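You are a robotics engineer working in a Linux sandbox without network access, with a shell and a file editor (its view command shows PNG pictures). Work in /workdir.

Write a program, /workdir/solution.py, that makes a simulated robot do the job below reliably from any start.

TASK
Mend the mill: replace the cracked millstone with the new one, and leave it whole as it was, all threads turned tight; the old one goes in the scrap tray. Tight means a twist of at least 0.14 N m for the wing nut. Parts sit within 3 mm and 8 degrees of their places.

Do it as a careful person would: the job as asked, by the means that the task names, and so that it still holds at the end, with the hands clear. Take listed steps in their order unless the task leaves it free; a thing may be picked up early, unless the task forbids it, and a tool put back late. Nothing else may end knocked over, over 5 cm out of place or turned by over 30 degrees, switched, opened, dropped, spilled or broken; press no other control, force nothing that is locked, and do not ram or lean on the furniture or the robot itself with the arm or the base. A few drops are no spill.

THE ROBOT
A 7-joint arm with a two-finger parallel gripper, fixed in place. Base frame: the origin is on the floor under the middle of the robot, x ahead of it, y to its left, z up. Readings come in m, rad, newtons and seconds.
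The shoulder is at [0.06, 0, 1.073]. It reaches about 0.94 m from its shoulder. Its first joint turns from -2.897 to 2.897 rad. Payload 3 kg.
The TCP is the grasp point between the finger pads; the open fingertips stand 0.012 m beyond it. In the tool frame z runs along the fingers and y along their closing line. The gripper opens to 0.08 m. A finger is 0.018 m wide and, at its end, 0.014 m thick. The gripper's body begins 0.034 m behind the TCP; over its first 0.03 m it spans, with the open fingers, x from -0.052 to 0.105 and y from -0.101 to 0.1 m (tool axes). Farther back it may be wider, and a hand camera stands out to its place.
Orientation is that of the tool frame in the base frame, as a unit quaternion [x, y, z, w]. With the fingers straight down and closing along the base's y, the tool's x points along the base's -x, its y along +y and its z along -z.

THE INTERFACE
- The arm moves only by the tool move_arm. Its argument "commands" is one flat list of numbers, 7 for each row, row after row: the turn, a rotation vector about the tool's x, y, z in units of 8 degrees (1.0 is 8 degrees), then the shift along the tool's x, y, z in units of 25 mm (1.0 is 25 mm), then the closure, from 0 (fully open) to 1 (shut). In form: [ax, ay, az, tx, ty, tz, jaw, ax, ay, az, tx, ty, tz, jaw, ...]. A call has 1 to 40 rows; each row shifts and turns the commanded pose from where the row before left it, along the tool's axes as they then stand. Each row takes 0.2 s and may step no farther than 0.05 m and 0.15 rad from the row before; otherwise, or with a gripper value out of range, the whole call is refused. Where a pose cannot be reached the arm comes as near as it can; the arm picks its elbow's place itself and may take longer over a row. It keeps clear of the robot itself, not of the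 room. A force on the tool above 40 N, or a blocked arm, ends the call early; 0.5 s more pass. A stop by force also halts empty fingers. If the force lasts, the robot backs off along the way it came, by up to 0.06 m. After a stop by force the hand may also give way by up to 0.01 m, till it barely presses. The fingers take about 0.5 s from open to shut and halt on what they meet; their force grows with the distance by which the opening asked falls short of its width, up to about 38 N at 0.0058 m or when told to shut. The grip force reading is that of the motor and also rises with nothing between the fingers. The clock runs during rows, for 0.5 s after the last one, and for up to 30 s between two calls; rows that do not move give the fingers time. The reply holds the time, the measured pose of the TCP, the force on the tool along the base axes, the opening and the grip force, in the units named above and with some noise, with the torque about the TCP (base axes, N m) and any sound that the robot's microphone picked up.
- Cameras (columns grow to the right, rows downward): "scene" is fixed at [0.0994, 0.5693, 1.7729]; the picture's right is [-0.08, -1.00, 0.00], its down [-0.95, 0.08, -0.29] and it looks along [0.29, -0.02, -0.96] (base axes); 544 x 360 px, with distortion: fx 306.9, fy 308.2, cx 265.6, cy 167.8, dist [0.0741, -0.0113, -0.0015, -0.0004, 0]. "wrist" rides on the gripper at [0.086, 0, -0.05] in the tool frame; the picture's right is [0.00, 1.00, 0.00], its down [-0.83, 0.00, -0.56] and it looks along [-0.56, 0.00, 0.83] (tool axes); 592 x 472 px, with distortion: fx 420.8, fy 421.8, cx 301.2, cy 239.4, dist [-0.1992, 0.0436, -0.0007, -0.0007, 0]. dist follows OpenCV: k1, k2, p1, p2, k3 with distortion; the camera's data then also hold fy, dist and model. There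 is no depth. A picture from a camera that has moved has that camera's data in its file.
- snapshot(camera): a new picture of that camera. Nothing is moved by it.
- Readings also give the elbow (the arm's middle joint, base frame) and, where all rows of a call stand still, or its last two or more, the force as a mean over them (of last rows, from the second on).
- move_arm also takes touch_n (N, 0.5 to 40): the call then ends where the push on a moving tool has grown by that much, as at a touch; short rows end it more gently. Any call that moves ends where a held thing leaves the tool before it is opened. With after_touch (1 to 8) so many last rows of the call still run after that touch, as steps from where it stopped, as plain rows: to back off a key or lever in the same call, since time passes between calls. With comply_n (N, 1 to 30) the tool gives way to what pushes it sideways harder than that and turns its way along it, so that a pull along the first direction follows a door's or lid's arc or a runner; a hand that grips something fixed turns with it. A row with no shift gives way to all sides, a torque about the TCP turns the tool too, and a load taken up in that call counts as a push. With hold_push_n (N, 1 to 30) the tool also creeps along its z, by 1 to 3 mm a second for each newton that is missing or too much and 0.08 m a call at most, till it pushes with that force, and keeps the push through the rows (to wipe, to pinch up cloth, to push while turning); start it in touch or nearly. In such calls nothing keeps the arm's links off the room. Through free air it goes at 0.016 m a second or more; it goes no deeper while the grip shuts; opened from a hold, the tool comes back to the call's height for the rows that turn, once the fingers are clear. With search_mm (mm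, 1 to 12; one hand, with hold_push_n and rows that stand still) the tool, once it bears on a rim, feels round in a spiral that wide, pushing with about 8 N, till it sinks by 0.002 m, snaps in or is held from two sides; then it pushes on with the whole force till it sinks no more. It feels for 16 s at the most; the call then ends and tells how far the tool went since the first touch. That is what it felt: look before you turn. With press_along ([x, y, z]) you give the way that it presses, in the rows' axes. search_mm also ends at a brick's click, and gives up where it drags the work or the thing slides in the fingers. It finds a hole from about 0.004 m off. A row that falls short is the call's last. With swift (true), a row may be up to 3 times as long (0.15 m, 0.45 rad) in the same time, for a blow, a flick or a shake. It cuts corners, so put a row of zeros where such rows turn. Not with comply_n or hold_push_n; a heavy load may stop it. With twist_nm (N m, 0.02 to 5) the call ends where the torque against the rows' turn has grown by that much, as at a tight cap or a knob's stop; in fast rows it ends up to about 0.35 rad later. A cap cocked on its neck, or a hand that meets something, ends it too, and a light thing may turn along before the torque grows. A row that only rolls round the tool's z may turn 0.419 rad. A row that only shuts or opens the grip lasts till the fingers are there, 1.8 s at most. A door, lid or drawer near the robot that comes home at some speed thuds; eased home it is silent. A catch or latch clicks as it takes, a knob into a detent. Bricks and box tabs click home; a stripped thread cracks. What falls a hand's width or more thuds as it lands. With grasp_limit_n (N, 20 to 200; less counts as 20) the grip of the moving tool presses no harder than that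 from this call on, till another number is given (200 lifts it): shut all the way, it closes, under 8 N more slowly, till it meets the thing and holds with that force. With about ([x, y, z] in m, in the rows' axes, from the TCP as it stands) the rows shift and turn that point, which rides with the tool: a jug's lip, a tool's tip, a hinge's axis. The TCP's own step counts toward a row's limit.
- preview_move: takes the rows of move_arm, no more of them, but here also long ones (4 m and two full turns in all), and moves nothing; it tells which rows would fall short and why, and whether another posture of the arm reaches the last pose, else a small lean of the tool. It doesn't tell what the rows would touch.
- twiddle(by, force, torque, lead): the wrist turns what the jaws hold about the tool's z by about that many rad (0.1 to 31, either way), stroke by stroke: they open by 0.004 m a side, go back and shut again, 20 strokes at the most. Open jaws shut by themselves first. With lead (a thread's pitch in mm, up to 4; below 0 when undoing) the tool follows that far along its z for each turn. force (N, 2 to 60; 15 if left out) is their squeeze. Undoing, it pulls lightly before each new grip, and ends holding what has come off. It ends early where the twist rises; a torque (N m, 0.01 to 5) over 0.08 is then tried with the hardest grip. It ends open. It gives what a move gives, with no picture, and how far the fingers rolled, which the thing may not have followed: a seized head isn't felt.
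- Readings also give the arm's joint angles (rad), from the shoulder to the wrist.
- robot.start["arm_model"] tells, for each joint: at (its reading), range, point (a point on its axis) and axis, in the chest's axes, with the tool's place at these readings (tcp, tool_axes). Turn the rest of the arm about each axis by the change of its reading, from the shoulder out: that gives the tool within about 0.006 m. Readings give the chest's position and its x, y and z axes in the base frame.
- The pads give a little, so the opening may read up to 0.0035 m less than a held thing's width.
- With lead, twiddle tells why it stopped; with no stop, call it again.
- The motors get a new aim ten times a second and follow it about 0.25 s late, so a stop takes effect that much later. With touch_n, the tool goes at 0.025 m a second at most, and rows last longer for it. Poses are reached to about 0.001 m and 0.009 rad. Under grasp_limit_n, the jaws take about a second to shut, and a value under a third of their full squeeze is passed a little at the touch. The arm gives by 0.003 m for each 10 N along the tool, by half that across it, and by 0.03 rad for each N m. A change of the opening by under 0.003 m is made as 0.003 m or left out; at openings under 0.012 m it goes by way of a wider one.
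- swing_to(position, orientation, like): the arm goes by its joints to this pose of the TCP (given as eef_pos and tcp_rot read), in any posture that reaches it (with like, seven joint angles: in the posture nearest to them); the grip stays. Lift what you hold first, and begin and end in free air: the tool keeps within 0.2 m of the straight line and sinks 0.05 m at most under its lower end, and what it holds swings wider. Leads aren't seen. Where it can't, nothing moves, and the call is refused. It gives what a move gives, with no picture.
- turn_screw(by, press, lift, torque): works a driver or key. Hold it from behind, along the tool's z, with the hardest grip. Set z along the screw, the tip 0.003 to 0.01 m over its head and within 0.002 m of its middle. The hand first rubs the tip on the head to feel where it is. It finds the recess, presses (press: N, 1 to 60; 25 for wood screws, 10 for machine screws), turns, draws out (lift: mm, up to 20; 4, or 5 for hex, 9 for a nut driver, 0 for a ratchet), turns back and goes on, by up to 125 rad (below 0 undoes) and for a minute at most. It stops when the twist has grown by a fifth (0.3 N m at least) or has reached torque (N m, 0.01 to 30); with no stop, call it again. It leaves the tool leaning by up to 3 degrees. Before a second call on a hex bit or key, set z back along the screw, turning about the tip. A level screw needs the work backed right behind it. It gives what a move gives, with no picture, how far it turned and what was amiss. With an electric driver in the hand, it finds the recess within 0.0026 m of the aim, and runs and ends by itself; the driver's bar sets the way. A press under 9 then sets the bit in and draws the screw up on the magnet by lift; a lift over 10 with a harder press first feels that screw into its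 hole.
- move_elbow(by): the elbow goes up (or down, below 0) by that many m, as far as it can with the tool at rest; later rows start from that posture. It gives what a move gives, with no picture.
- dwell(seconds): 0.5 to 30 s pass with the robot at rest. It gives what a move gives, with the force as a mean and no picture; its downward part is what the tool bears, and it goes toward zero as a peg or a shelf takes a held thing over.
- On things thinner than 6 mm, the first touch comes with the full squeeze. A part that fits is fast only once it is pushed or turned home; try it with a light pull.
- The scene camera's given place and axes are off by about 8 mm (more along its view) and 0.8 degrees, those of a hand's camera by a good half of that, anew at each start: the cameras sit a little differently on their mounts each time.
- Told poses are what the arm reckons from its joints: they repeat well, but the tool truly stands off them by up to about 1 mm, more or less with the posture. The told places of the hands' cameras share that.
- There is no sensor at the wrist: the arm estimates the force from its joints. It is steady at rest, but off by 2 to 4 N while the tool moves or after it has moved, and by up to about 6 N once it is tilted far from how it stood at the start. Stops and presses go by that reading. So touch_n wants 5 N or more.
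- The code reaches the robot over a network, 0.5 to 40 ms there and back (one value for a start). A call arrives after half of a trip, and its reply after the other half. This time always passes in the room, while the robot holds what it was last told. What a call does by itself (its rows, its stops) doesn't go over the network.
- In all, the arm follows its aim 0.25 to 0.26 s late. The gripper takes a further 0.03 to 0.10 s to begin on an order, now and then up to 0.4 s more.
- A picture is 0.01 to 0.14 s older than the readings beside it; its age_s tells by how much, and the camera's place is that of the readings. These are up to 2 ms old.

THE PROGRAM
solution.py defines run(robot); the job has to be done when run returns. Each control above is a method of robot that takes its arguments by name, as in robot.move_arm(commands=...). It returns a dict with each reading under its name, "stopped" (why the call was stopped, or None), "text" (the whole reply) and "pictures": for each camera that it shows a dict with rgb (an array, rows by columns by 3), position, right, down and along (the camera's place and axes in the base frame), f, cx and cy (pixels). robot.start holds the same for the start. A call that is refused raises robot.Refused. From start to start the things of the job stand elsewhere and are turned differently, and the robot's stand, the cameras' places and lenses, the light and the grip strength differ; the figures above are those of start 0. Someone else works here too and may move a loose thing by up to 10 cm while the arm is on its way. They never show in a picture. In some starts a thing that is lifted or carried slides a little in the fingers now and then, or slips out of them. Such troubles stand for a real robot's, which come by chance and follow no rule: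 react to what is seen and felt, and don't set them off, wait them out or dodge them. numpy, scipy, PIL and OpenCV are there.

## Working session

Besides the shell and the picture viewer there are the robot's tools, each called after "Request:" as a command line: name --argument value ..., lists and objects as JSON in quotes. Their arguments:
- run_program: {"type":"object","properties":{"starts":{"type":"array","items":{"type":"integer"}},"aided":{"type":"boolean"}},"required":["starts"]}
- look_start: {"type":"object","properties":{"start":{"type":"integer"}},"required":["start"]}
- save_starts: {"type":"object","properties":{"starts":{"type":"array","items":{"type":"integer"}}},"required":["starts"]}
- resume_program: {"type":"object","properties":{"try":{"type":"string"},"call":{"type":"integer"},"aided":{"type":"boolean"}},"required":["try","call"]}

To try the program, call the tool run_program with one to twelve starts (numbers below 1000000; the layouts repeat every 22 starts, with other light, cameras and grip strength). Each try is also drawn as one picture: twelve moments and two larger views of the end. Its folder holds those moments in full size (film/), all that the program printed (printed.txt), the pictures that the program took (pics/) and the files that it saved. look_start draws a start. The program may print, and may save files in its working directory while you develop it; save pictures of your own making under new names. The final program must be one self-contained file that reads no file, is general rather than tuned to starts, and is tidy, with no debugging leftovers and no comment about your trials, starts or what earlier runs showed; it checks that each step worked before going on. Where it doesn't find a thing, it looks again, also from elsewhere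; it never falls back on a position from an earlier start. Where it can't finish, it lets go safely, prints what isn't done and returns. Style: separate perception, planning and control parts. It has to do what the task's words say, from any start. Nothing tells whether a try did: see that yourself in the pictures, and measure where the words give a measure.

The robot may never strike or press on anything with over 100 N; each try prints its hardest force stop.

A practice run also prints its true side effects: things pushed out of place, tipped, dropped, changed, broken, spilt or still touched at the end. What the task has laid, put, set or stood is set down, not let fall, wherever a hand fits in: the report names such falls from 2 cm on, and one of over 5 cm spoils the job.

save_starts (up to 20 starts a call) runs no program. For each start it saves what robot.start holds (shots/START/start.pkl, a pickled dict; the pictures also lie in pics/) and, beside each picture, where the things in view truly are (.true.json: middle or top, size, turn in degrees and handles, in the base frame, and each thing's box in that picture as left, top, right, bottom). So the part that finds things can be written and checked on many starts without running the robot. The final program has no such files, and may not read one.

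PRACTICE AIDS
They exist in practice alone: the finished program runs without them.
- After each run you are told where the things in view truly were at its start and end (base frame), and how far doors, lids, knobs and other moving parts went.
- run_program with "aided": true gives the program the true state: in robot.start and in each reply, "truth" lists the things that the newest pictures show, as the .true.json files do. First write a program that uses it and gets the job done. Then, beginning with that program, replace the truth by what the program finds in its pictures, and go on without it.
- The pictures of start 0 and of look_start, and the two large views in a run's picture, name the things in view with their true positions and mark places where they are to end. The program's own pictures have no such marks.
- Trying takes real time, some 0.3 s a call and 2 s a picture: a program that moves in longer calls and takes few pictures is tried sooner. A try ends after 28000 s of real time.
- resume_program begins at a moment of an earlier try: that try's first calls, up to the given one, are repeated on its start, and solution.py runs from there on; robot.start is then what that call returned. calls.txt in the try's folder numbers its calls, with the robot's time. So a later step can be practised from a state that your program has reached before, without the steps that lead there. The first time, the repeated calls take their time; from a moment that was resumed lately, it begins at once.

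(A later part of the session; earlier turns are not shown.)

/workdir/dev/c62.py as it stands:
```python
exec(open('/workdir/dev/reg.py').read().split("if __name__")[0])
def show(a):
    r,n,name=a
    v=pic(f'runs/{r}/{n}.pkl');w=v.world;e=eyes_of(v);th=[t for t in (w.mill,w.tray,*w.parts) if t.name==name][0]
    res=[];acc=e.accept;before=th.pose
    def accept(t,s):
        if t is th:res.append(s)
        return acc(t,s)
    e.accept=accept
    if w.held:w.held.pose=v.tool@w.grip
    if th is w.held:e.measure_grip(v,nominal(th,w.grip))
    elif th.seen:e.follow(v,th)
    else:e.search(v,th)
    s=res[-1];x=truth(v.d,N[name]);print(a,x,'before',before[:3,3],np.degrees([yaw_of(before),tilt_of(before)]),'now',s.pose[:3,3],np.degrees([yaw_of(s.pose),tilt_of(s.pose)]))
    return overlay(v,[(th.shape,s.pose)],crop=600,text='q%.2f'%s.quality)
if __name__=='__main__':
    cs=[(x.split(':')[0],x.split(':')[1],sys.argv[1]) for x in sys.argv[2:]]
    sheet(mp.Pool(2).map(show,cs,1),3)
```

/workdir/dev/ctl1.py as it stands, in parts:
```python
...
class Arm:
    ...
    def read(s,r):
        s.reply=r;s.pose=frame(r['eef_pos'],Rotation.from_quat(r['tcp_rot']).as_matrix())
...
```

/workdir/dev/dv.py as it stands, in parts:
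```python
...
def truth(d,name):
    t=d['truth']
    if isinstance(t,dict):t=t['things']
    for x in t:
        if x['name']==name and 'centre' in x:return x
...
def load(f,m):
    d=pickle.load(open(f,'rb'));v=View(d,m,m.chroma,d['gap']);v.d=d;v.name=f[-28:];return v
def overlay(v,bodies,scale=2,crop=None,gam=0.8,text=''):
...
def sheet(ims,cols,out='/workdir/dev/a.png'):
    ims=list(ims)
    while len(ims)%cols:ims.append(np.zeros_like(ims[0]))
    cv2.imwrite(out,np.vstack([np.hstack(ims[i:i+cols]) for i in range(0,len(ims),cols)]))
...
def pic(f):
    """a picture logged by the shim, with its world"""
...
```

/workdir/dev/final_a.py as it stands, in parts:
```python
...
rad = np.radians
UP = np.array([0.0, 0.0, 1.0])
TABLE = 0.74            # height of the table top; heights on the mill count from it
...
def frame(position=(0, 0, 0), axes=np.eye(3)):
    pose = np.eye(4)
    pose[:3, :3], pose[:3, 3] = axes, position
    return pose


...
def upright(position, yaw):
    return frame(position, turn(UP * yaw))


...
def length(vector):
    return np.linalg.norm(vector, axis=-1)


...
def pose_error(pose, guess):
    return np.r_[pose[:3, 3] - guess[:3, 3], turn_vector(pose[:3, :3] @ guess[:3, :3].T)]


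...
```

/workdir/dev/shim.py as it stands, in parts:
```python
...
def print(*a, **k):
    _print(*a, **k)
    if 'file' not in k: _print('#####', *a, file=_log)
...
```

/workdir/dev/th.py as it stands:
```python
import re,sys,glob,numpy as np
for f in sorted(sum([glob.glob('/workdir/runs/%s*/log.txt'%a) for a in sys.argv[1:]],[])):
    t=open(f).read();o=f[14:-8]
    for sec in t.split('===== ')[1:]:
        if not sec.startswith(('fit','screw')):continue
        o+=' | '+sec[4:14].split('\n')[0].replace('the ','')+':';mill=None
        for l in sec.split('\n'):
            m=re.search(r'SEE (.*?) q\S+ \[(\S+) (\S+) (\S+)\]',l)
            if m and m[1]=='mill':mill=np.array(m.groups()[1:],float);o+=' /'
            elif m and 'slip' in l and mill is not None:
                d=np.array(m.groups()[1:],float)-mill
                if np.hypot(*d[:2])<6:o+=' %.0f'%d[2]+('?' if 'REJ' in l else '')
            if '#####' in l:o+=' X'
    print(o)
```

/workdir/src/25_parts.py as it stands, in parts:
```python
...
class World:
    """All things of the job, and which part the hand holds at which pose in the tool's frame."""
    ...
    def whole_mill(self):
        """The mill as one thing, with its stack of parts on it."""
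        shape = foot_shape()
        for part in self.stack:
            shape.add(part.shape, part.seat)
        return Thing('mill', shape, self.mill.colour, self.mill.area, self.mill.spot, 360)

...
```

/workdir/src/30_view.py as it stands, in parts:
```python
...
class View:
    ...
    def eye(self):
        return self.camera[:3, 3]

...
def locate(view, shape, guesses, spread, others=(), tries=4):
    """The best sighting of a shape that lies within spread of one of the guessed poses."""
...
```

```bash
cd /workdir; export OMP_NUM_THREADS=1; python dev/c62.py runner 052_start76:033 052_start76:034 052_start76:036 | sed 's/{.*yaw/yaw/'; cp dev/a.png dev/b.png
cat > dev/m77.py <<'EOF'
exec(open('/workdir/dev/dv.py').read())
vs=[pic('runs/052_start77/%03d.pkl'%n) for n in range(3,8)]
whole=World().whole_mill();t=truth(vs[0].d,'seed mill foot');T=upright([*t['centre'][:2],TABLE],rad(t['yaw']));print(t)
G=frame([.5446,-.0465,.7419],upright(0*UP,rad(-84.8))[:3,:3])
ims=[]
for v in vs:
    s=locate(v,whole.shape,[G],[.009]*3+[.027]*3);print(s.quality,pose_error(s.pose,T))
    ims.append(overlay(v,[(whole.shape,s.pose)],crop=660,text='q%.2f'%s.quality))
sheet(ims,3)
EOF
python dev/m77.py
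```

```text
('052_start76', '033', 'runner') yaw': -33.0, 'tilt': 0, 'foot_top_z': [0.74, 0.768]} before [0.2825 0.4255 0.74  ] [-33.3061   0.0981] now [0.2827 0.4259 0.7379] [-33.2734   0.2368]
('052_start76', '034', 'runner') yaw': -33.0, 'tilt': 0, 'foot_top_z': [0.74, 0.768]} before [0.2827 0.4259 0.7401] [-33.2734   0.2368] now [0.2829 0.4255 0.7392] [-33.4145   0.1859]
('052_start76', '036', 'runner') yaw': -33.0, 'tilt': 0, 'foot_top_z': [0.74, 0.768]} before [0.283  0.4277 0.74  ] [-32.7547   0.0387] now [0.2832 0.427  0.7382] [26.5196  0.1575]
{'name': 'seed mill foot', 'centre': [0.549, -0.055, 0.815], 'size': [0.2, 0.15, 0.15], 'yaw': -85.0, 'tilt': 0, 'foot_top_z': [0.74, 0.89]}
0.912005844887926 [-0.0035  0.0067  0.0162  0.0002 -0.0006 -0.0054]
0.4394925909998507 [-0.0047  0.0027  0.0008 -0.0039  0.012   0.0032]
0.36156896760719637 [-0.0004  0.0041  0.0044  0.017  -0.006  -0.0076]
0.8395814125457846 [-0.0036  0.0075  0.016   0.0076 -0.0013 -0.0053]
0.8561321730758104 [-0.003  -0.0051  0.0165  0.0019 -0.0067 -0.0034]
```

View /workdir/dev/b.png

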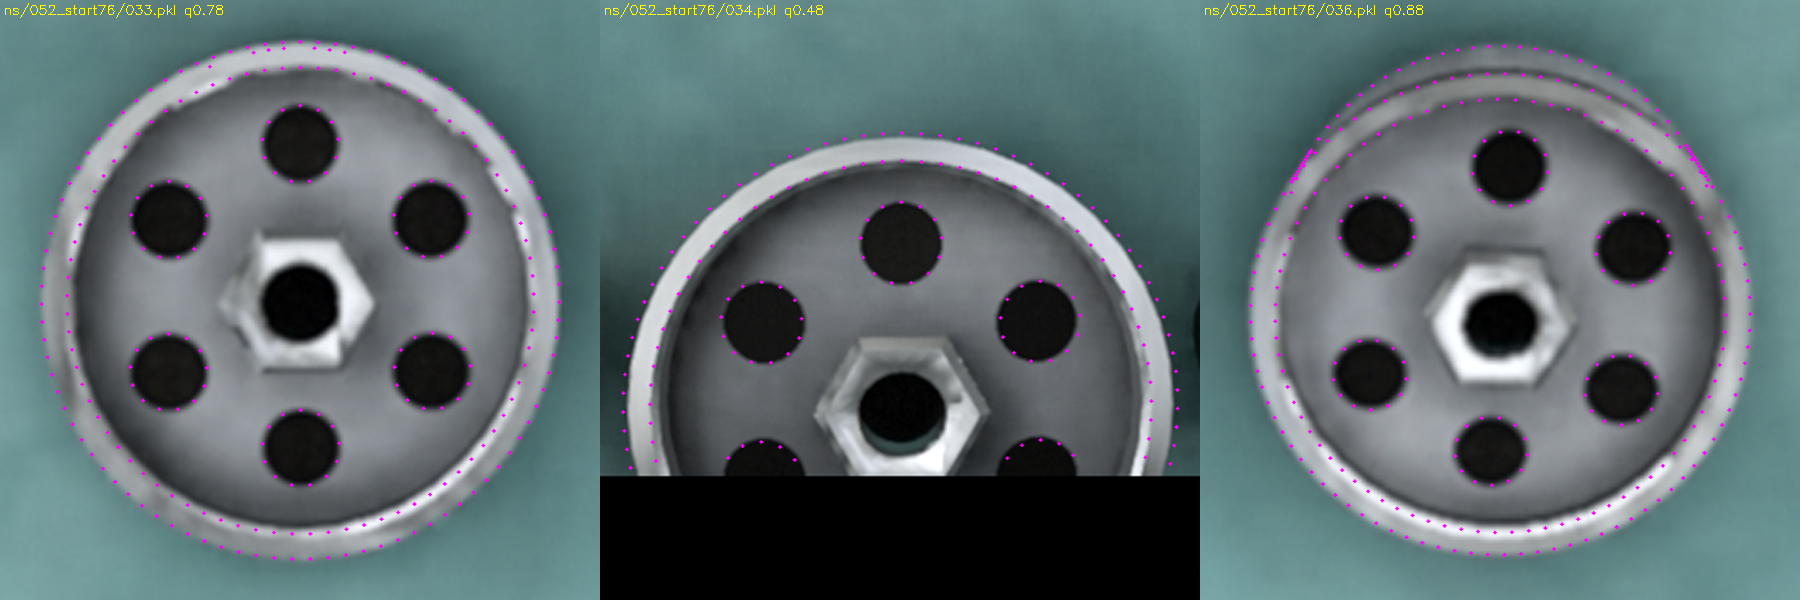

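View /workdir/dev/a.png

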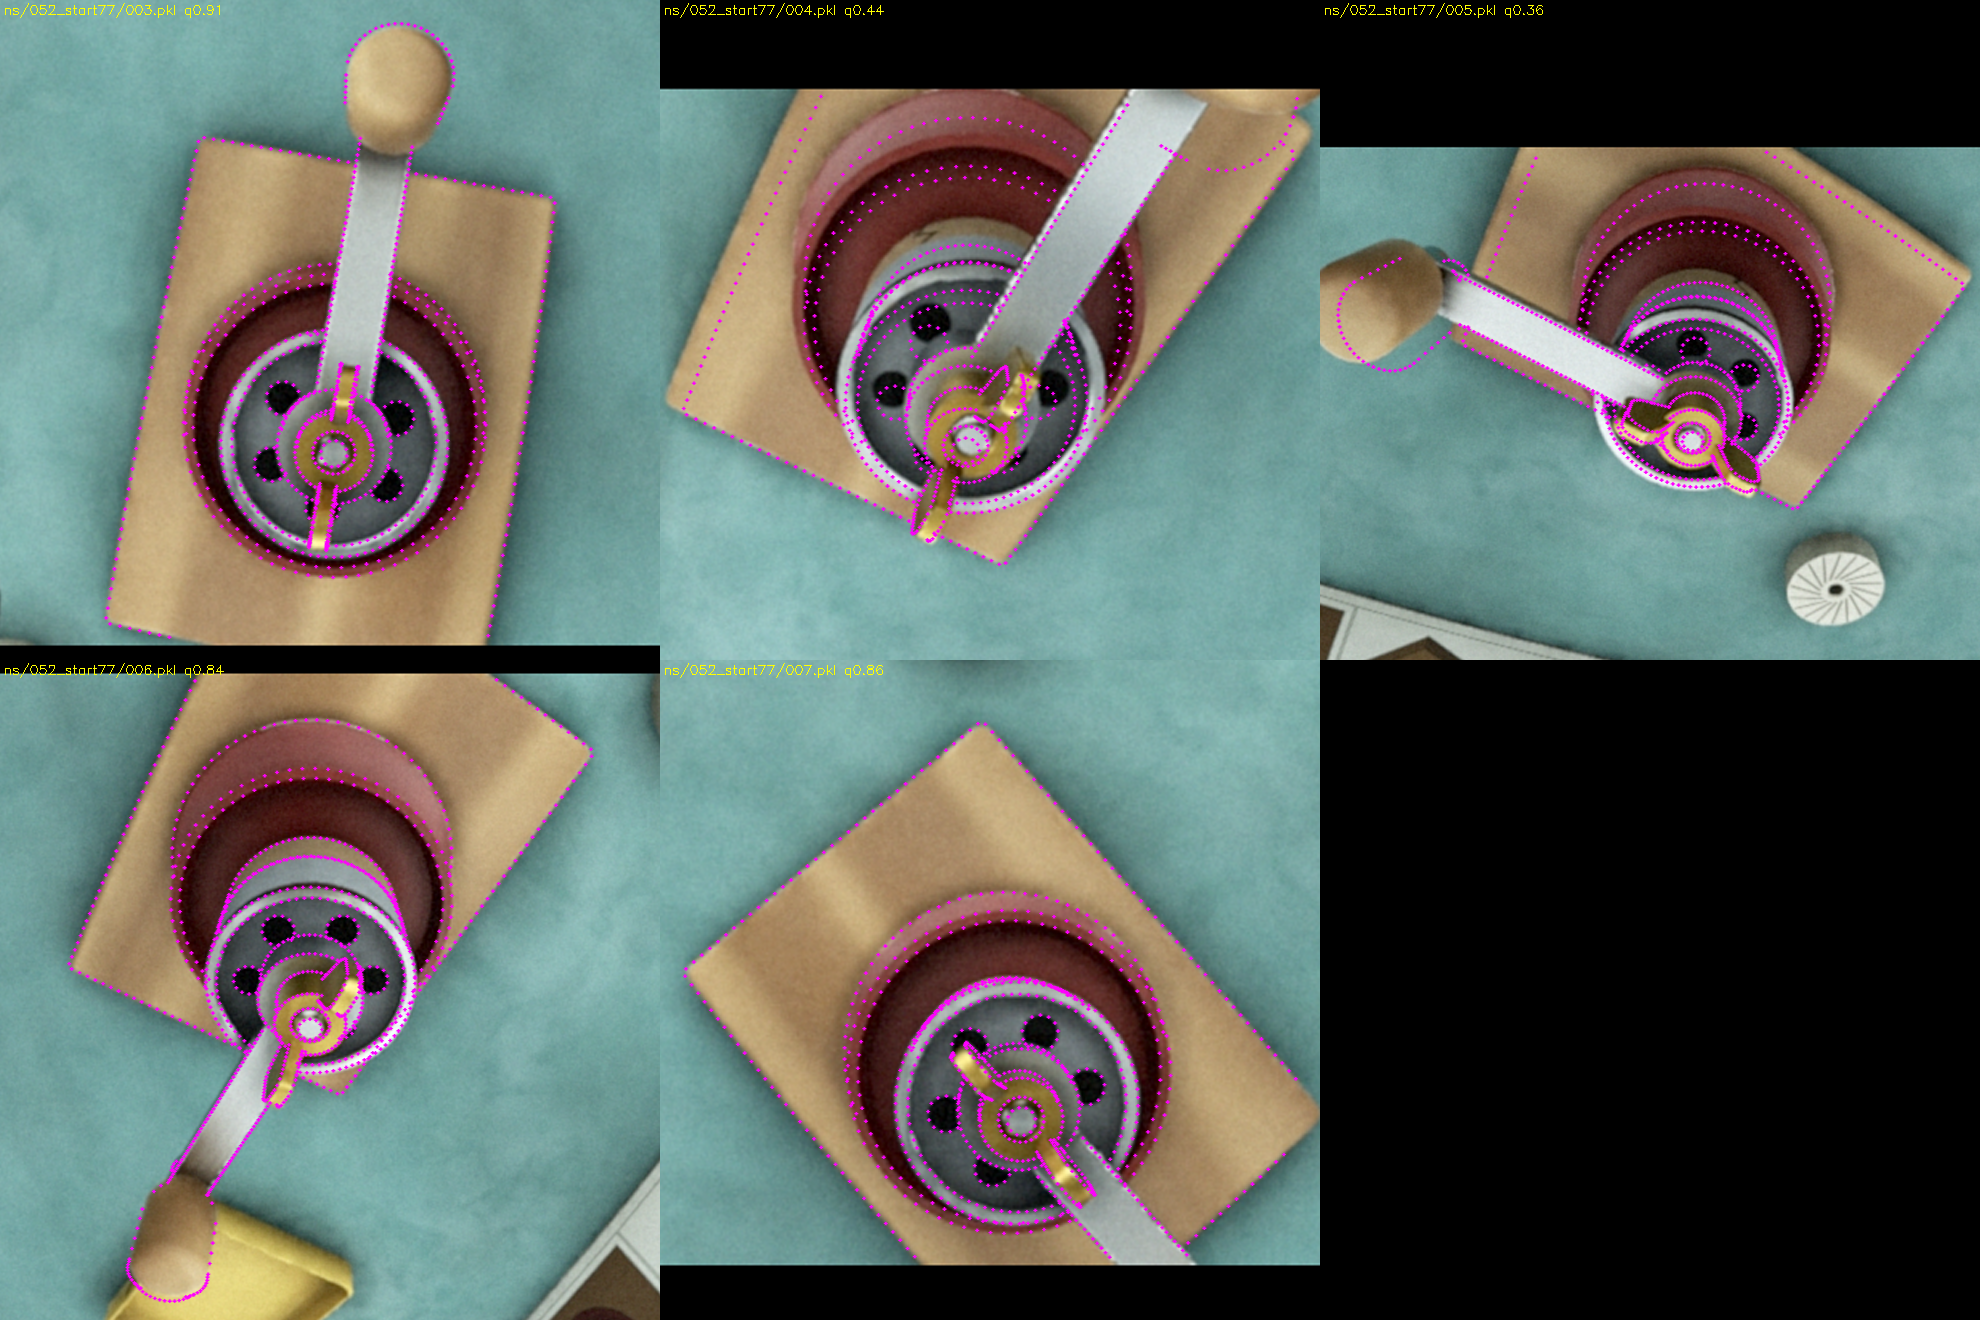

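```bash
cd /workdir; export OMP_NUM_THREADS=1; cat > dev/qs.py <<'EOF'
# lowest qualities of correct sightings in the logs, and the calibrations
exec(open('/workdir/dev/dv.py').read())
import re
G=collections.defaultdict(list)
runs=[r for a in sys.argv[1:] for r in sorted(glob.glob(f'runs/{a}*'))]
for r in runs:
    n=None;zs=[]
    for l in open(r+'/log.txt'):
        m=re.match(r'c\d+ pic (\d+)',l)
        if m:n=m.group(1)
        m=re.match(r'\s+SEE (.*?) q([\d.]+) .*ERR \[(.*?)\]',l)
        if m:
            e=np.array(m.group(3).split(),float)
            if m.group(1)=='scrap tray':e[2]=0
            if length(e)<4:G[m.group(1)+(' held' if 'slip' in l else '')].append((float(m.group(2)),r[5:]+':'+n));zs.append(e[2])
    d=pickle.load(open(sorted(glob.glob(r+'/*.pkl'))[-1],'rb'));print(r[5:],np.round(pose_error(d['corr'],np.eye(4))*1e3,1),'z err %.1f'%np.median(zs))
for k,a in sorted(G.items()):a.sort();print(k,len(a),'med',a[len(a)//2][0],a[:7])
EOF
python dev/qs.py 044 048 051 052
```

```text
044_start50 [ 3.1 -2.4  3.9 -1.7  5.4 -6.7] z err -0.3
044_start51 [-0.  -2.1 -2.4 -7.4 -0.8  0.9] z err -0.5
044_start52 [ 0.2  0.8  1.3  1.2  6.2 -3.7] z err -0.8
044_start53 [ 5.3 -4.5  8.5 -8.3 -2.9  3.4] z err 0.2
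044_start54 [ 0.6 -2.1 -8.4  5.3 13.9  4.4] z err -0.8
044_start59 [-2.4 -0.3  5.6 -3.   2.2  2.7] z err -0.3
048_start51 [ 0.1 -2.2 -1.9 -7.1 -1.3  1.7] z err -0.9
048_start53 [ 5.3 -4.5  8.3 -8.4 -2.1  1.5] z err 0.4
048_start55 [ 0.1 -1.8 -8.1  4.2  5.2  4.8] z err -0.3
048_start56 [0.8 3.5 1.5 1.1 0.4 6.3] z err -0.3
048_start57 [ 0.8 -8.4 -0.6 -5.1  3.5 -3. ] z err -0.1
048_start58 [ 3.4  0.8 -6.1 -2.8  3.6 -3.8] z err -0.2
051_start66 [-3.7  3.9  0.6 -4.   1.6  2.3] z err -0.5
051_start67 [-4.8  1.3 -6.5 -6.1  2.4 -3.2] z err -0.2
051_start68 [ 1.9  3.6 -3.1  2.3  7.3  6.8] z err 0.2
051_start69 [-2.8 -0.8 -5.8 -0.   1.2 -3.6] z err -0.6
051_start70 [ 1.9  1.3 -6.  -0.3  2.1 -8.6] z err -0.5
051_start71 [-3.6  2.5 -0.6  1.   7.5 -2.5] z err -0.3
052_start72 [-5.7 -2.3  1.9 -5.4 -4.3 -1.9] z err -0.1
052_start73 [ 2.4 -2.7  3.2  1.6  9.4 -1.8] z err -1.6
052_start74 [ 3.7  1.4 -6.7  0.1 -2.8  4.4] z err -0.4
052_start75 [ 3.2 -0.9  8.7 -8.1 -2.1 -4.8] z err -1.5
052_start76 [-1.3  2.4  4.1 -2.1  5.  -2.7] z err -2.0
052_start77 [-0.5 -3.8 17.1 -2.2 -2.8 -1.6] z err 0.0
cracked stone 86 med 0.98 [(0.58, '052_start76:025'), (0.73, '052_start75:023'), (0.82, '044_start51:023'), (0.84, '044_start54:023'), (0.84, '044_start59:021'), (0.85, '048_start51:023'), (0.89, '044_start54:026')]
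cracked stone held 24 med 0.95 [(0.9, '044_start54:027'), (0.9, '052_start72:022'), (0.91, '044_start51:024'), (0.91, '052_start77:054'), (0.92, '044_start59:022'), (0.92, '048_start51:024'), (0.92, '048_start57:022')]
crank 265 med 0.84 [(0.38, '052_start73:042'), (0.39, '048_start56:036'), (0.4, '048_start56:049'), (0.41, '052_start75:047'), (0.42, '048_start56:076'), (0.43, '048_start56:070'), (0.45, '048_start56:053')]
crank held 89 med 0.86 [(0.63, '048_start51:041'), (0.69, '044_start51:053'), (0.69, '044_start51:054'), (0.72, '044_start51:044'), (0.73, '048_start51:040'), (0.78, '044_start51:045'), (0.78, '044_start51:055')]
mill 104 med 0.88 [(0.72, '048_start51:046'), (0.73, '044_start51:064'), (0.74, '048_start58:033'), (0.75, '048_start58:052'), (0.77, '052_start73:052'), (0.78, '048_start57:043'), (0.79, '044_start54:024')]
new stone 123 med 0.99 [(0.72, '051_start69:007'), (0.73, '051_start68:007'), (0.73, '052_start72:007'), (0.73, '052_start73:007'), (0.74, '052_start74:007'), (0.76, '044_start51:007'), (0.77, '044_start51:028')]
new stone held 89 med 0.98 [(0.95, '048_start53:030'), (0.95, '052_start77:058'), (0.96, '044_start53:028'), (0.96, '044_start53:029'), (0.96, '044_start53:030'), (0.96, '048_start53:028'), (0.96, '048_start53:029')]
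runner 238 med 0.85 [(0.45, '052_start76:042'), (0.45, '052_start76:050'), (0.46, '052_start76:038'), (0.46, '052_start76:062'), (0.46, '052_start76:066'), (0.47, '052_start76:054'), (0.47, '052_start76:070')]
runner held 78 med 0.7 [(0.61, '044_start59:032'), (0.63, '044_start52:033'), (0.65, '051_start69:018'), (0.65, '052_start76:020'), (0.65, '052_start77:050'), (0.66, '051_start66:018'), (0.66, '051_start66:032')]
scrap tray 59 med 0.81 [(0.58, '044_start51:024'), (0.59, '044_start51:007'), (0.59, '051_start70:007'), (0.61, '044_start52:022'), (0.64, '048_start51:007'), (0.64, '048_start53:024'), (0.65, '048_start51:024')]
wing nut 238 med 0.86 [(0.61, '051_start67:058'), (0.64, '051_start67:052'), (0.69, '051_start68:040'), (0.74, '044_start51:063'), (0.74, '052_start72:046'), (0.75, '051_start67:065'), (0.75, '051_start67:072')]
wing nut held 115 med 0.82 [(0.58, '051_start71:046'), (0.6, '044_start53:058'), (0.66, '051_start67:053'), (0.67, '052_start77:073'), (0.68, '044_start53:074'), (0.72, '044_start53:062'), (0.72, '044_start53:066')]
```

```bash
cd /workdir; export OMP_NUM_THREADS=1; python dev/th.py 052; for s in 73 75 76; do echo "== $s"; grep "SEE\|=====" runs/052_start$s/log.txt | sed 's/^ *SEE//; s/yaw\[.*ERR/ERR/; s/truetilt.*slip/slip/' | grep -v "clear the\|scrap tray" | head -52 | cut -c1-110; done
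```

```text
052_start72 | new st: / 88 87 88 87 87 87 82 | runner: / 102 | crank: / 124 | w on w: / 143
052_start73 | new st: / 87 88 88 87 82 | runner: X / 102 | crank: X / 124 | w on w: / 144
052_start74 | new st: / 82 | runner: / 149 103 | crank: / 124 | w on w: / 144
052_start75 | new st: X X / 141 87 88 83 | runner: / 134 102 | crank: X X / 125 | w on w: / 144
052_start76 | new st: / 88 88 82 | runner: X X X X X X X X X X X X X X X X
052_start77 | new st: / 82 | runner: / 102 | crank: / 124 | w on w: / 148 143
== 73
===== find the mill, the new stone and the tray
 mill q0.84 [660.9 -8.7 742.0] ERR [1.8 -7.3 2.0] yaw [-0.8] truetilt 0  
 new stone q0.73 [850.3 244.9 740.3] ERR [-2.7 -0.2 0.3] yaw [2.6] truetilt 0  
===== take off the wing nut
 wing nut q0.89 [659.3 -0.8 874.2] ERR [0.3 0.2 -1.6] yaw [0.5] truetilt 0  
 wing nut q0.86 [658.9 -0.7 874.5] ERR [-0.1 0.3 -1.3] yaw [0.2] truetilt 0  
 wing nut q0.76 [569.4 174.1 819.6] ERR [-0.7 -0.1 -2.2] yaw [0.2] slip [-0.6 0.2 -0.1] [0.9 -0.5 22.2] 
 wing nut q0.80 [570.8 173.3 739.3] ERR [0.8 0.4 -0.5] yaw [0.1] truetilt 0  
===== take off the crank
 crank q0.73 [659.3 -0.1 866.1] ERR [-0.7 -0.6 -1.9] yaw [-0.5] truetilt 12  
 crank q0.89 [659.3 -0.1 865.8] ERR [-0.6 -0.4 -1.9] yaw [-0.4] truetilt 12  
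 crank q0.88 [582.8 -194.0 819.8] ERR [-0.4 0.2 -2.2] yaw [0.4] slip [-0.5 -0.3 0.6] [-0.0 -0.0 -0.1] 
 crank q0.88 [582.4 -194.8 738.5] ERR [0.1 -0.7 -1.7] yaw [0.6] truetilt 0  
===== take off the runner
 runner q0.99 [659.1 -0.7 840.4] ERR [-0.9 -0.7 -1.6] yaw [-0.2] truetilt 0  
 runner q0.72 [659.1 -0.7 840.5] ERR [-0.9 -0.7 -1.5] yaw [-0.3] truetilt 0  
 runner q0.73 [678.1 281.3 819.2] ERR [-0.2 -0.7 -1.9] yaw [-0.4] slip [0.4 0.4 0.5] [0.6 0.7 0.8] 
 runner q0.94 [677.7 280.6 738.6] ERR [-0.3 -0.4 -1.4] yaw [-0.0] truetilt 0  
 cracked stone q0.98 [658.8 -1.2 821.2] ERR [-0.2 -0.2 -0.8] yaw [3.8] truetilt 0  
 cracked stone q0.92 [658.8 -1.4 820.2] ERR [-0.2 -0.4 -1.8] yaw [3.8] truetilt 0  
 cracked stone q0.93 [768.4 -241.7 829.4] ERR [-0.3 0.4 -1.8] yaw [2.9] slip [-0.4 0.1 -0.3] [-0.1 0.3 0.1] 
 cracked stone q1.00 [772.1 -240.7 742.8] ERR [0.1 0.3 -1.2] yaw [-0.6] truetilt 0  
===== fit the new stone
 new stone q0.99 [852.8 245.3 739.5] ERR [-0.3 0.3 -0.5] yaw [0.6] truetilt 0  
 new stone q0.98 [852.9 245.5 738.2] ERR [-0.2 0.5 -1.8] yaw [0.6] truetilt 0  
 new stone q0.98 [659.8 -1.2 898.5] ERR [-0.1 -0.2 -1.5] yaw [0.5] slip [-1.0 -0.1 2.1] [-0.3 0.4 0.3] 
 mill q0.90 [658.9 -1.0 738.4] ERR [-0.1 -0.0 -1.6] yaw [0.4] truetilt 0  
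 new stone q0.98 [659.2 -1.0 825.2] ERR [-0.8 0.0 -1.8] yaw [0.1] slip [-0.7 -0.2 2.1] [-0.2 0.5 0.2] 
 new stone q0.97 [658.9 -0.8 825.9] ERR [-0.8 0.1 -2.1] yaw [0.3] slip [-0.2 -0.4 1.9] [-0.2 2.4 0.1] 
 new stone q0.97 [659.4 -0.9 826.2] ERR [-0.6 0.1 -1.8] yaw [0.1] slip [-0.0 -0.1 2.0] [-0.1 2.4 0.1] 
 new stone q0.98 [658.7 -1.2 825.5] ERR [-1.0 0.0 -1.5] yaw [0.3] slip [0.5 0.0 2.5] [-0.2 3.7 0.2] 
 new stone q0.98 [659.1 -1.0 820.3] ERR [-0.9 -0.0 -1.7] yaw [0.3] slip [0.4 -0.2 2.2] [-0.2 3.5 0.2] 
 new stone q1.00 [659.4 -0.9 821.4] ERR [-0.6 0.1 -0.6] yaw [0.3] truetilt 0  
===== fit the runner
 runner q0.07 [657.8 290.8 740.1] ERR [36.8 11.8 0.1] yaw [-14.3] truetilt 0  REJECTED
 runner q0.94 [621.7 278.7 740.0] ERR [0.7 -0.3 -0.0] yaw [0.2] truetilt 0  
 runner q0.88 [620.9 279.2 738.5] ERR [-0.1 0.2 -1.5] yaw [0.3] truetilt 0  
 runner q0.92 [620.8 278.7 738.7] ERR [-0.3 -0.2 -1.3] yaw [0.3] truetilt 0  
 runner q0.60 [620.8 279.1 739.5] ERR [-0.2 0.1 -0.5] yaw [-0.8] truetilt 0  
 runner q0.73 [659.4 -0.9 912.5] ERR [-0.5 -0.7 -1.5] yaw [0.2] slip [-0.4 0.1 1.7] [0.6 0.5 -0.4] 
 mill q0.93 [659.1 -1.2 738.3] ERR [0.1 -0.2 -1.7] yaw [0.3] truetilt 0  
 runner q0.72 [659.7 -1.2 840.6] ERR [-0.3 -0.1 -1.4] yaw [-0.7] slip [-0.1 -0.1 1.6] [0.6 0.6 -0.4] 
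 runner q0.98 [659.6 -1.0 840.4] ERR [-0.4 -0.0 -1.6] yaw [-0.4] truetilt 0  
===== fit the crank
 crank q0.88 [582.6 -194.4 739.0] ERR [0.2 -0.4 -1.6] yaw [0.6] truetilt 0  
 crank q0.38 [583.6 -193.4 740.8] ERR [1.1 0.7 0.3] yaw [0.5] truetilt 0  REJECTED
 crank q0.91 [582.7 -194.5 738.7] ERR [0.7 -0.2 -1.0] yaw [0.5] truetilt 0  
 crank q0.87 [582.6 -194.4 737.5] ERR [0.4 -0.2 -2.5] yaw [0.4] truetilt 0  
 crank q0.85 [582.6 -194.5 738.7] ERR [0.3 -0.4 -1.6] yaw [0.5] truetilt 0  
 crank q0.66 [582.4 -194.4 738.4] ERR [0.0 -0.3 -1.9] yaw [0.4] truetilt 0  
 crank q0.90 [658.6 -1.2 912.2] ERR [-0.1 -0.6 -1.8] yaw [-0.1] slip [0.4 -0.2 2.0] [0.7 0.1 -0.3] 
 mill q0.95 [659.4 -1.6 738.4] ERR [0.4 -0.6 -1.6] yaw [0.3] truetilt 0  
== 75
===== find the mill, the new stone and the tray
 mill q0.90 [570.2 -19.9 743.8] ERR [-6.1 -2.3 3.8] yaw [-0.0] truetilt 0  
 new stone q0.91 [740.5 200.1 740.2] ERR [-1.5 -2.9 0.2] yaw [1.3] truetilt 0  
===== take off the wing nut
 wing nut q0.88 [577.5 -18.1 874.7] ERR [0.5 -0.1 -1.1] yaw [0.5] truetilt 0  
 wing nut q0.90 [577.3 -18.1 874.5] ERR [0.3 -0.1 -1.3] yaw [0.1] truetilt 0  
 wing nut q0.82 [570.2 -258.0 819.9] ERR [0.1 0.6 -1.9] yaw [0.1] slip [0.1 -0.4 0.2] [0.8 -1.0 21.3] 
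 wing nut q0.84 [570.9 -259.3 739.3] ERR [0.9 -1.2 -0.5] yaw [0.2] truetilt 0  
===== take off the crank
 crank q0.86 [576.8 -18.5 865.7] ERR [0.9 -0.7 -2.1] yaw [-0.4] truetilt 11  
 crank q0.85 [576.6 -18.5 865.5] ERR [0.7 -0.7 -2.6] yaw [-0.3] truetilt 11  
 crank q0.91 [540.6 219.9 820.2] ERR [0.7 -1.1 -1.9] yaw [-0.4] slip [1.1 -0.4 -0.2] [-0.7 0.0 -0.1] 
 crank q0.84 [540.9 220.5 738.4] ERR [1.1 -0.5 -1.8] yaw [0.4] truetilt 0  
===== take off the runner
 runner q0.92 [577.5 -17.8 840.4] ERR [0.5 0.2 -1.6] yaw [-0.2] truetilt 0  
 runner q0.74 [577.5 -17.8 840.6] ERR [0.5 0.2 -1.4] yaw [-0.0] truetilt 0  
 runner q0.75 [462.3 -150.0 819.4] ERR [0.1 -0.2 -1.6] yaw [0.5] slip [0.3 0.4 0.4] [-0.0 1.3 0.1] 
 runner q0.88 [462.3 -149.8 738.7] ERR [0.3 0.1 -1.3] yaw [0.2] truetilt 0  
 cracked stone q0.97 [578.0 -18.4 821.0] ERR [1.0 0.6 -1.0] yaw [-0.6] truetilt 0  
 cracked stone q0.91 [577.8 -18.4 820.1] ERR [0.8 0.6 -1.9] yaw [-0.6] truetilt 0  
 cracked stone q0.95 [769.6 -241.2 828.1] ERR [0.8 -0.4 -2.0] yaw [-3.8] slip [-2.1 -0.3 0.7] [0.2 1.9 1.3] 
 cracked stone q0.73 [772.2 -240.0 743.3] ERR [1.2 -0.0 -0.7] yaw [-3.9] truetilt 0  
===== fit the new stone
 new stone q1.00 [742.0 203.2 739.0] ERR [-0.0 0.1 -1.0] yaw [0.3] truetilt 0  
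 new stone q0.97 [741.8 202.7 738.1] ERR [-0.2 -0.3 -1.9] yaw [0.3] truetilt 0  
 new stone q0.96 [757.0 210.4 740.6] ERR [2.0 -0.6 0.6] yaw [0.7] truetilt 0  
 new stone q0.99 [756.1 210.5 738.8] ERR [1.1 -0.5 -1.2] yaw [0.7] truetilt 0  
 new stone q0.99 [756.2 211.2 739.2] ERR [1.2 0.2 -0.8] yaw [0.7] truetilt 0  
 new stone q0.98 [756.2 211.2 738.3] ERR [1.2 0.2 -1.7] yaw [0.7] truetilt 0  
 new stone q0.96 [755.0 212.8 740.9] ERR [1.0 -0.3 0.9] yaw [0.6] truetilt 0  
 new stone q0.99 [754.9 212.3 739.6] ERR [0.9 -0.8 -0.4] yaw [0.7] truetilt 0  
 new stone q0.99 [755.0 212.5 739.2] ERR [1.0 -0.5 -0.8] yaw [0.6] truetilt 0  
 new stone q0.98 [755.0 212.7 738.3] ERR [1.0 -0.3 -1.7] yaw [0.7] truetilt 0  
 new stone q0.98 [577.7 -19.9 898.9] ERR [0.6 0.1 -2.1] yaw [0.4] slip [-1.9 0.2 0.1] [0.0 0.2 -0.0] 
 mill q0.88 [577.6 -19.0 738.6] ERR [0.6 -1.0 -1.4] yaw [0.4] truetilt 0  
 new stone q0.98 [577.9 -19.0 879.4] ERR [-0.1 -0.0 -1.6] yaw [0.5] slip [-1.7 0.2 -0.1] [-0.1 0.3 -0.1] 
 new stone q0.98 [577.5 -18.1 825.3] ERR [0.5 -0.1 -1.7] yaw [0.5] slip [-1.4 0.3 0.0] [-0.0 0.3 -0.1] 
 new stone q0.98 [577.9 -18.6 826.2] ERR [0.9 0.4 -1.8] yaw [0.7] slip [-0.9 0.4 0.2] [-0.0 0.5 -0.0] 
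 new stone q0.98 [577.9 -18.4 821.4] ERR [-0.1 0.5 -1.6] yaw [0.8] slip [-1.2 0.1 -0.2] [-0.0 0.8 0.1] 
 new stone q0.99 [577.6 -18.0 820.6] ERR [-0.4 0.9 -1.4] yaw [0.9] truetilt 0  
===== fit the runner
 runner q0.94 [462.3 -150.1 738.9] ERR [0.3 -0.2 -1.1] yaw [0.2] truetilt 0  
 runner q0.58 [462.1 -150.3 739.6] ERR [-0.0 -0.4 -0.4] yaw [-1.3] truetilt 0  
 runner q0.75 [579.4 -18.3 911.5] ERR [0.9 -0.5 -1.5] yaw [0.8] slip [-0.3 1.0 2.9] [0.4 1.9 -1.6] 
 mill q0.92 [577.9 -18.6 738.5] ERR [0.9 -0.6 -1.5] yaw [0.5] truetilt 0  
 runner q0.77 [578.8 -18.9 872.9] ERR [0.7 0.1 -2.1] yaw [0.5] slip [-0.1 0.7 2.6] [0.2 2.1 -1.8] 
 runner q0.77 [578.4 -18.7 840.6] ERR [1.1 0.1 -1.4] yaw [0.5] slip [-0.2 0.6 2.9] [0.5 2.2 -1.2] 
 runner q0.98 [577.9 -18.8 840.8] ERR [0.9 0.2 -1.2] yaw [0.2] truetilt 0  
===== fit the crank
 crank q0.86 [540.9 220.7 738.8] ERR [1.2 -0.4 -1.7] yaw [0.4] truetilt 0  
 crank q0.41 [539.2 222.2 740.8] ERR [-0.9 -0.0 0.2] yaw [-1.3] truetilt 0  REJECTED
 crank q0.92 [541.3 220.7 739.1] ERR [1.2 -0.2 -0.6] yaw [0.4] truetilt 0  
== 76
===== find the mill, the new stone and the tray
 mill q0.86 [492.5 435.8 739.5] ERR [-3.9 -4.0 -0.5] yaw [-1.4] truetilt 0  
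 new stone q0.97 [489.2 713.2 760.3] ERR [-0.7 -1.7 0.4] yaw [-9.0] truetilt 0  
 new stone q0.96 [490.1 715.4 741.0] ERR [0.2 0.3 1.0] yaw [1.0] truetilt 0  
 new stone q0.99 [489.5 714.6 738.0] ERR [-0.5 -0.5 -2.0] yaw [0.7] truetilt 0  
===== take off the wing nut
 wing nut q0.93 [495.6 440.6 872.5] ERR [-1.4 0.6 -3.3] yaw [0.1] truetilt 0  
 wing nut q0.84 [495.9 440.4 873.1] ERR [-1.1 0.3 -2.7] yaw [-0.7] truetilt 0  
 wing nut q0.81 [353.4 605.7 819.4] ERR [-1.6 -0.3 -3.4] yaw [-0.0] slip [-1.0 0.1 0.4] [0.1 -0.4 22.1] 
 wing nut q0.82 [355.6 606.6 739.2] ERR [-0.4 0.6 -0.6] yaw [0.4] truetilt 0  
===== take off the crank
 crank q0.88 [495.8 440.4 864.2] ERR [-0.7 -0.0 -3.1] yaw [-0.1] truetilt 10  
 crank q0.86 [495.5 440.2 863.4] ERR [-1.0 -0.3 -3.7] yaw [-0.5] truetilt 10  
 crank q0.85 [593.0 271.9 821.3] ERR [-0.6 -1.3 -3.6] yaw [-1.0] slip [-0.7 -0.0 0.5] [0.3 -0.3 0.8] 
 crank q0.67 [592.3 274.5 739.3] ERR [0.2 0.6 -0.7] yaw [0.2] truetilt 0  
===== take off the runner
 runner q0.87 [495.8 439.7 839.1] ERR [-0.2 -0.3 -2.9] yaw [0.5] truetilt 0  
 runner q0.68 [495.8 439.5 839.2] ERR [-0.2 -0.5 -2.8] yaw [0.4] truetilt 0  
 runner q0.65 [282.2 425.7 820.0] ERR [-0.1 -1.1 -3.0] yaw [-0.5] slip [-0.1 0.3 0.6] [-0.0 1.7 0.4] 
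 runner q0.78 [282.5 425.5 738.5] ERR [-0.5 -1.5 -1.5] yaw [-0.3] truetilt 0  
 cracked stone q0.97 [496.9 439.1 819.6] ERR [-0.1 -0.9 -2.4] yaw [2.6] truetilt 0  
 cracked stone q1.00 [496.7 439.0 818.7] ERR [-0.3 -1.0 -3.3] yaw [-2.9] truetilt 0  
 cracked stone q0.92 [786.1 303.6 828.8] ERR [0.1 0.9 -3.2] yaw [-1.2] slip [-1.4 0.6 -0.3] [-0.1 2.4 -0.3] 
 cracked stone q0.58 [784.9 303.7 743.6] ERR [-0.1 1.7 -0.4] yaw [-1.0] truetilt 0  
===== fit the new stone
 new stone q0.99 [490.3 715.6 738.5] ERR [0.3 0.5 -1.5] yaw [0.6] truetilt 0  
 new stone q0.81 [491.0 715.5 739.5] ERR [1.0 0.4 -0.5] yaw [0.2] truetilt 0  
 new stone q1.00 [496.5 440.9 895.5] ERR [-0.5 -0.1 -3.5] yaw [0.8] slip [-2.6 0.2 2.5] [0.2 0.2 -0.4] 
 mill q0.84 [496.5 439.7 737.0] ERR [-0.5 -0.3 -3.0] yaw [0.2] truetilt 0  
 new stone q1.00 [496.3 439.9 824.9] ERR [-0.7 -0.1 -3.1] yaw [0.9] slip [-2.4 0.1 2.0] [0.4 0.3 -0.5] 
 new stone q1.00 [496.0 439.6 824.5] ERR [-0.1 -0.3 -3.5] yaw [0.7] slip [-2.4 0.3 2.0] [0.5 0.4 -0.6] 
 new stone q1.00 [495.8 439.6 818.8] ERR [-0.2 -0.4 -3.2] yaw [0.2] slip [-2.3 0.4 2.0] [0.5 0.7 -0.6] 
 new stone q0.99 [496.0 439.7 820.3] ERR [0.0 -0.3 -1.7] yaw [0.1] truetilt 0  
===== fit the runner
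 runner q0.78 [282.7 425.9 737.9] ERR [-0.4 -1.1 -2.1] yaw [-0.3] truetilt 0  
 runner q0.48 [282.9 425.5 739.2] ERR [-0.2 -1.5 -0.8] yaw [-0.4] truetilt 0  REJECTED
 runner q0.95 [283.0 427.7 739.0] ERR [-0.0 0.7 -1.0] yaw [0.2] truetilt 0  
 runner q0.88 [283.2 427.0 738.2] ERR [0.1 -0.0 -1.8] yaw [-0.5] truetilt 0  
 runner q0.75 [282.5 426.0 738.0] ERR [-0.5 -1.0 -2.0] yaw [-0.3] truetilt 0  
 runner q0.46 [282.7 425.7 739.0] ERR [-0.4 -1.3 -1.0] yaw [-0.5] truetilt 0  REJECTED
 runner q0.94 [283.1 427.6 739.1] ERR [0.1 0.6 -0.9] yaw [-0.1] truetilt 0  
 runner q0.91 [282.5 427.3 737.4] ERR [-0.5 0.3 -2.6] yaw [-0.4] truetilt 0  
 runner q0.80 [282.5 425.9 738.0] ERR [-0.6 -1.1 -2.0] yaw [-0.3] truetilt 0  
 runner q0.45 [282.6 425.6 738.9] ERR [-0.5 -1.4 -1.1] yaw [-0.3] truetilt 0  REJECTED
 runner q0.95 [283.1 428.0 738.7] ERR [0.1 1.0 -1.3] yaw [-0.1] truetilt 0  
 runner q0.86 [282.3 427.2 737.7] ERR [-0.7 0.1 -2.3] yaw [-0.3] truetilt 0  
 runner q0.80 [282.3 426.1 738.0] ERR [-0.7 -1.0 -2.0] yaw [-0.3] truetilt 0  
 runner q0.48 [282.6 425.6 739.0] ERR [-0.4 -1.4 -1.0] yaw [-0.4] truetilt 0  REJECTED
 runner q0.95 [282.9 427.6 738.9] ERR [-0.1 0.6 -1.1] yaw [-0.6] truetilt 0  
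 runner q0.88 [282.3 426.8 737.7] ERR [-0.7 -0.3 -2.3] yaw [-0.4] truetilt 0  
 runner q0.76 [282.6 426.1 737.9] ERR [-0.5 -1.0 -2.1] yaw [-0.3] truetilt 0  
 runner q0.45 [282.6 425.6 738.9] ERR [-0.4 -1.5 -1.1] yaw [-0.4] truetilt 0  REJECTED
```

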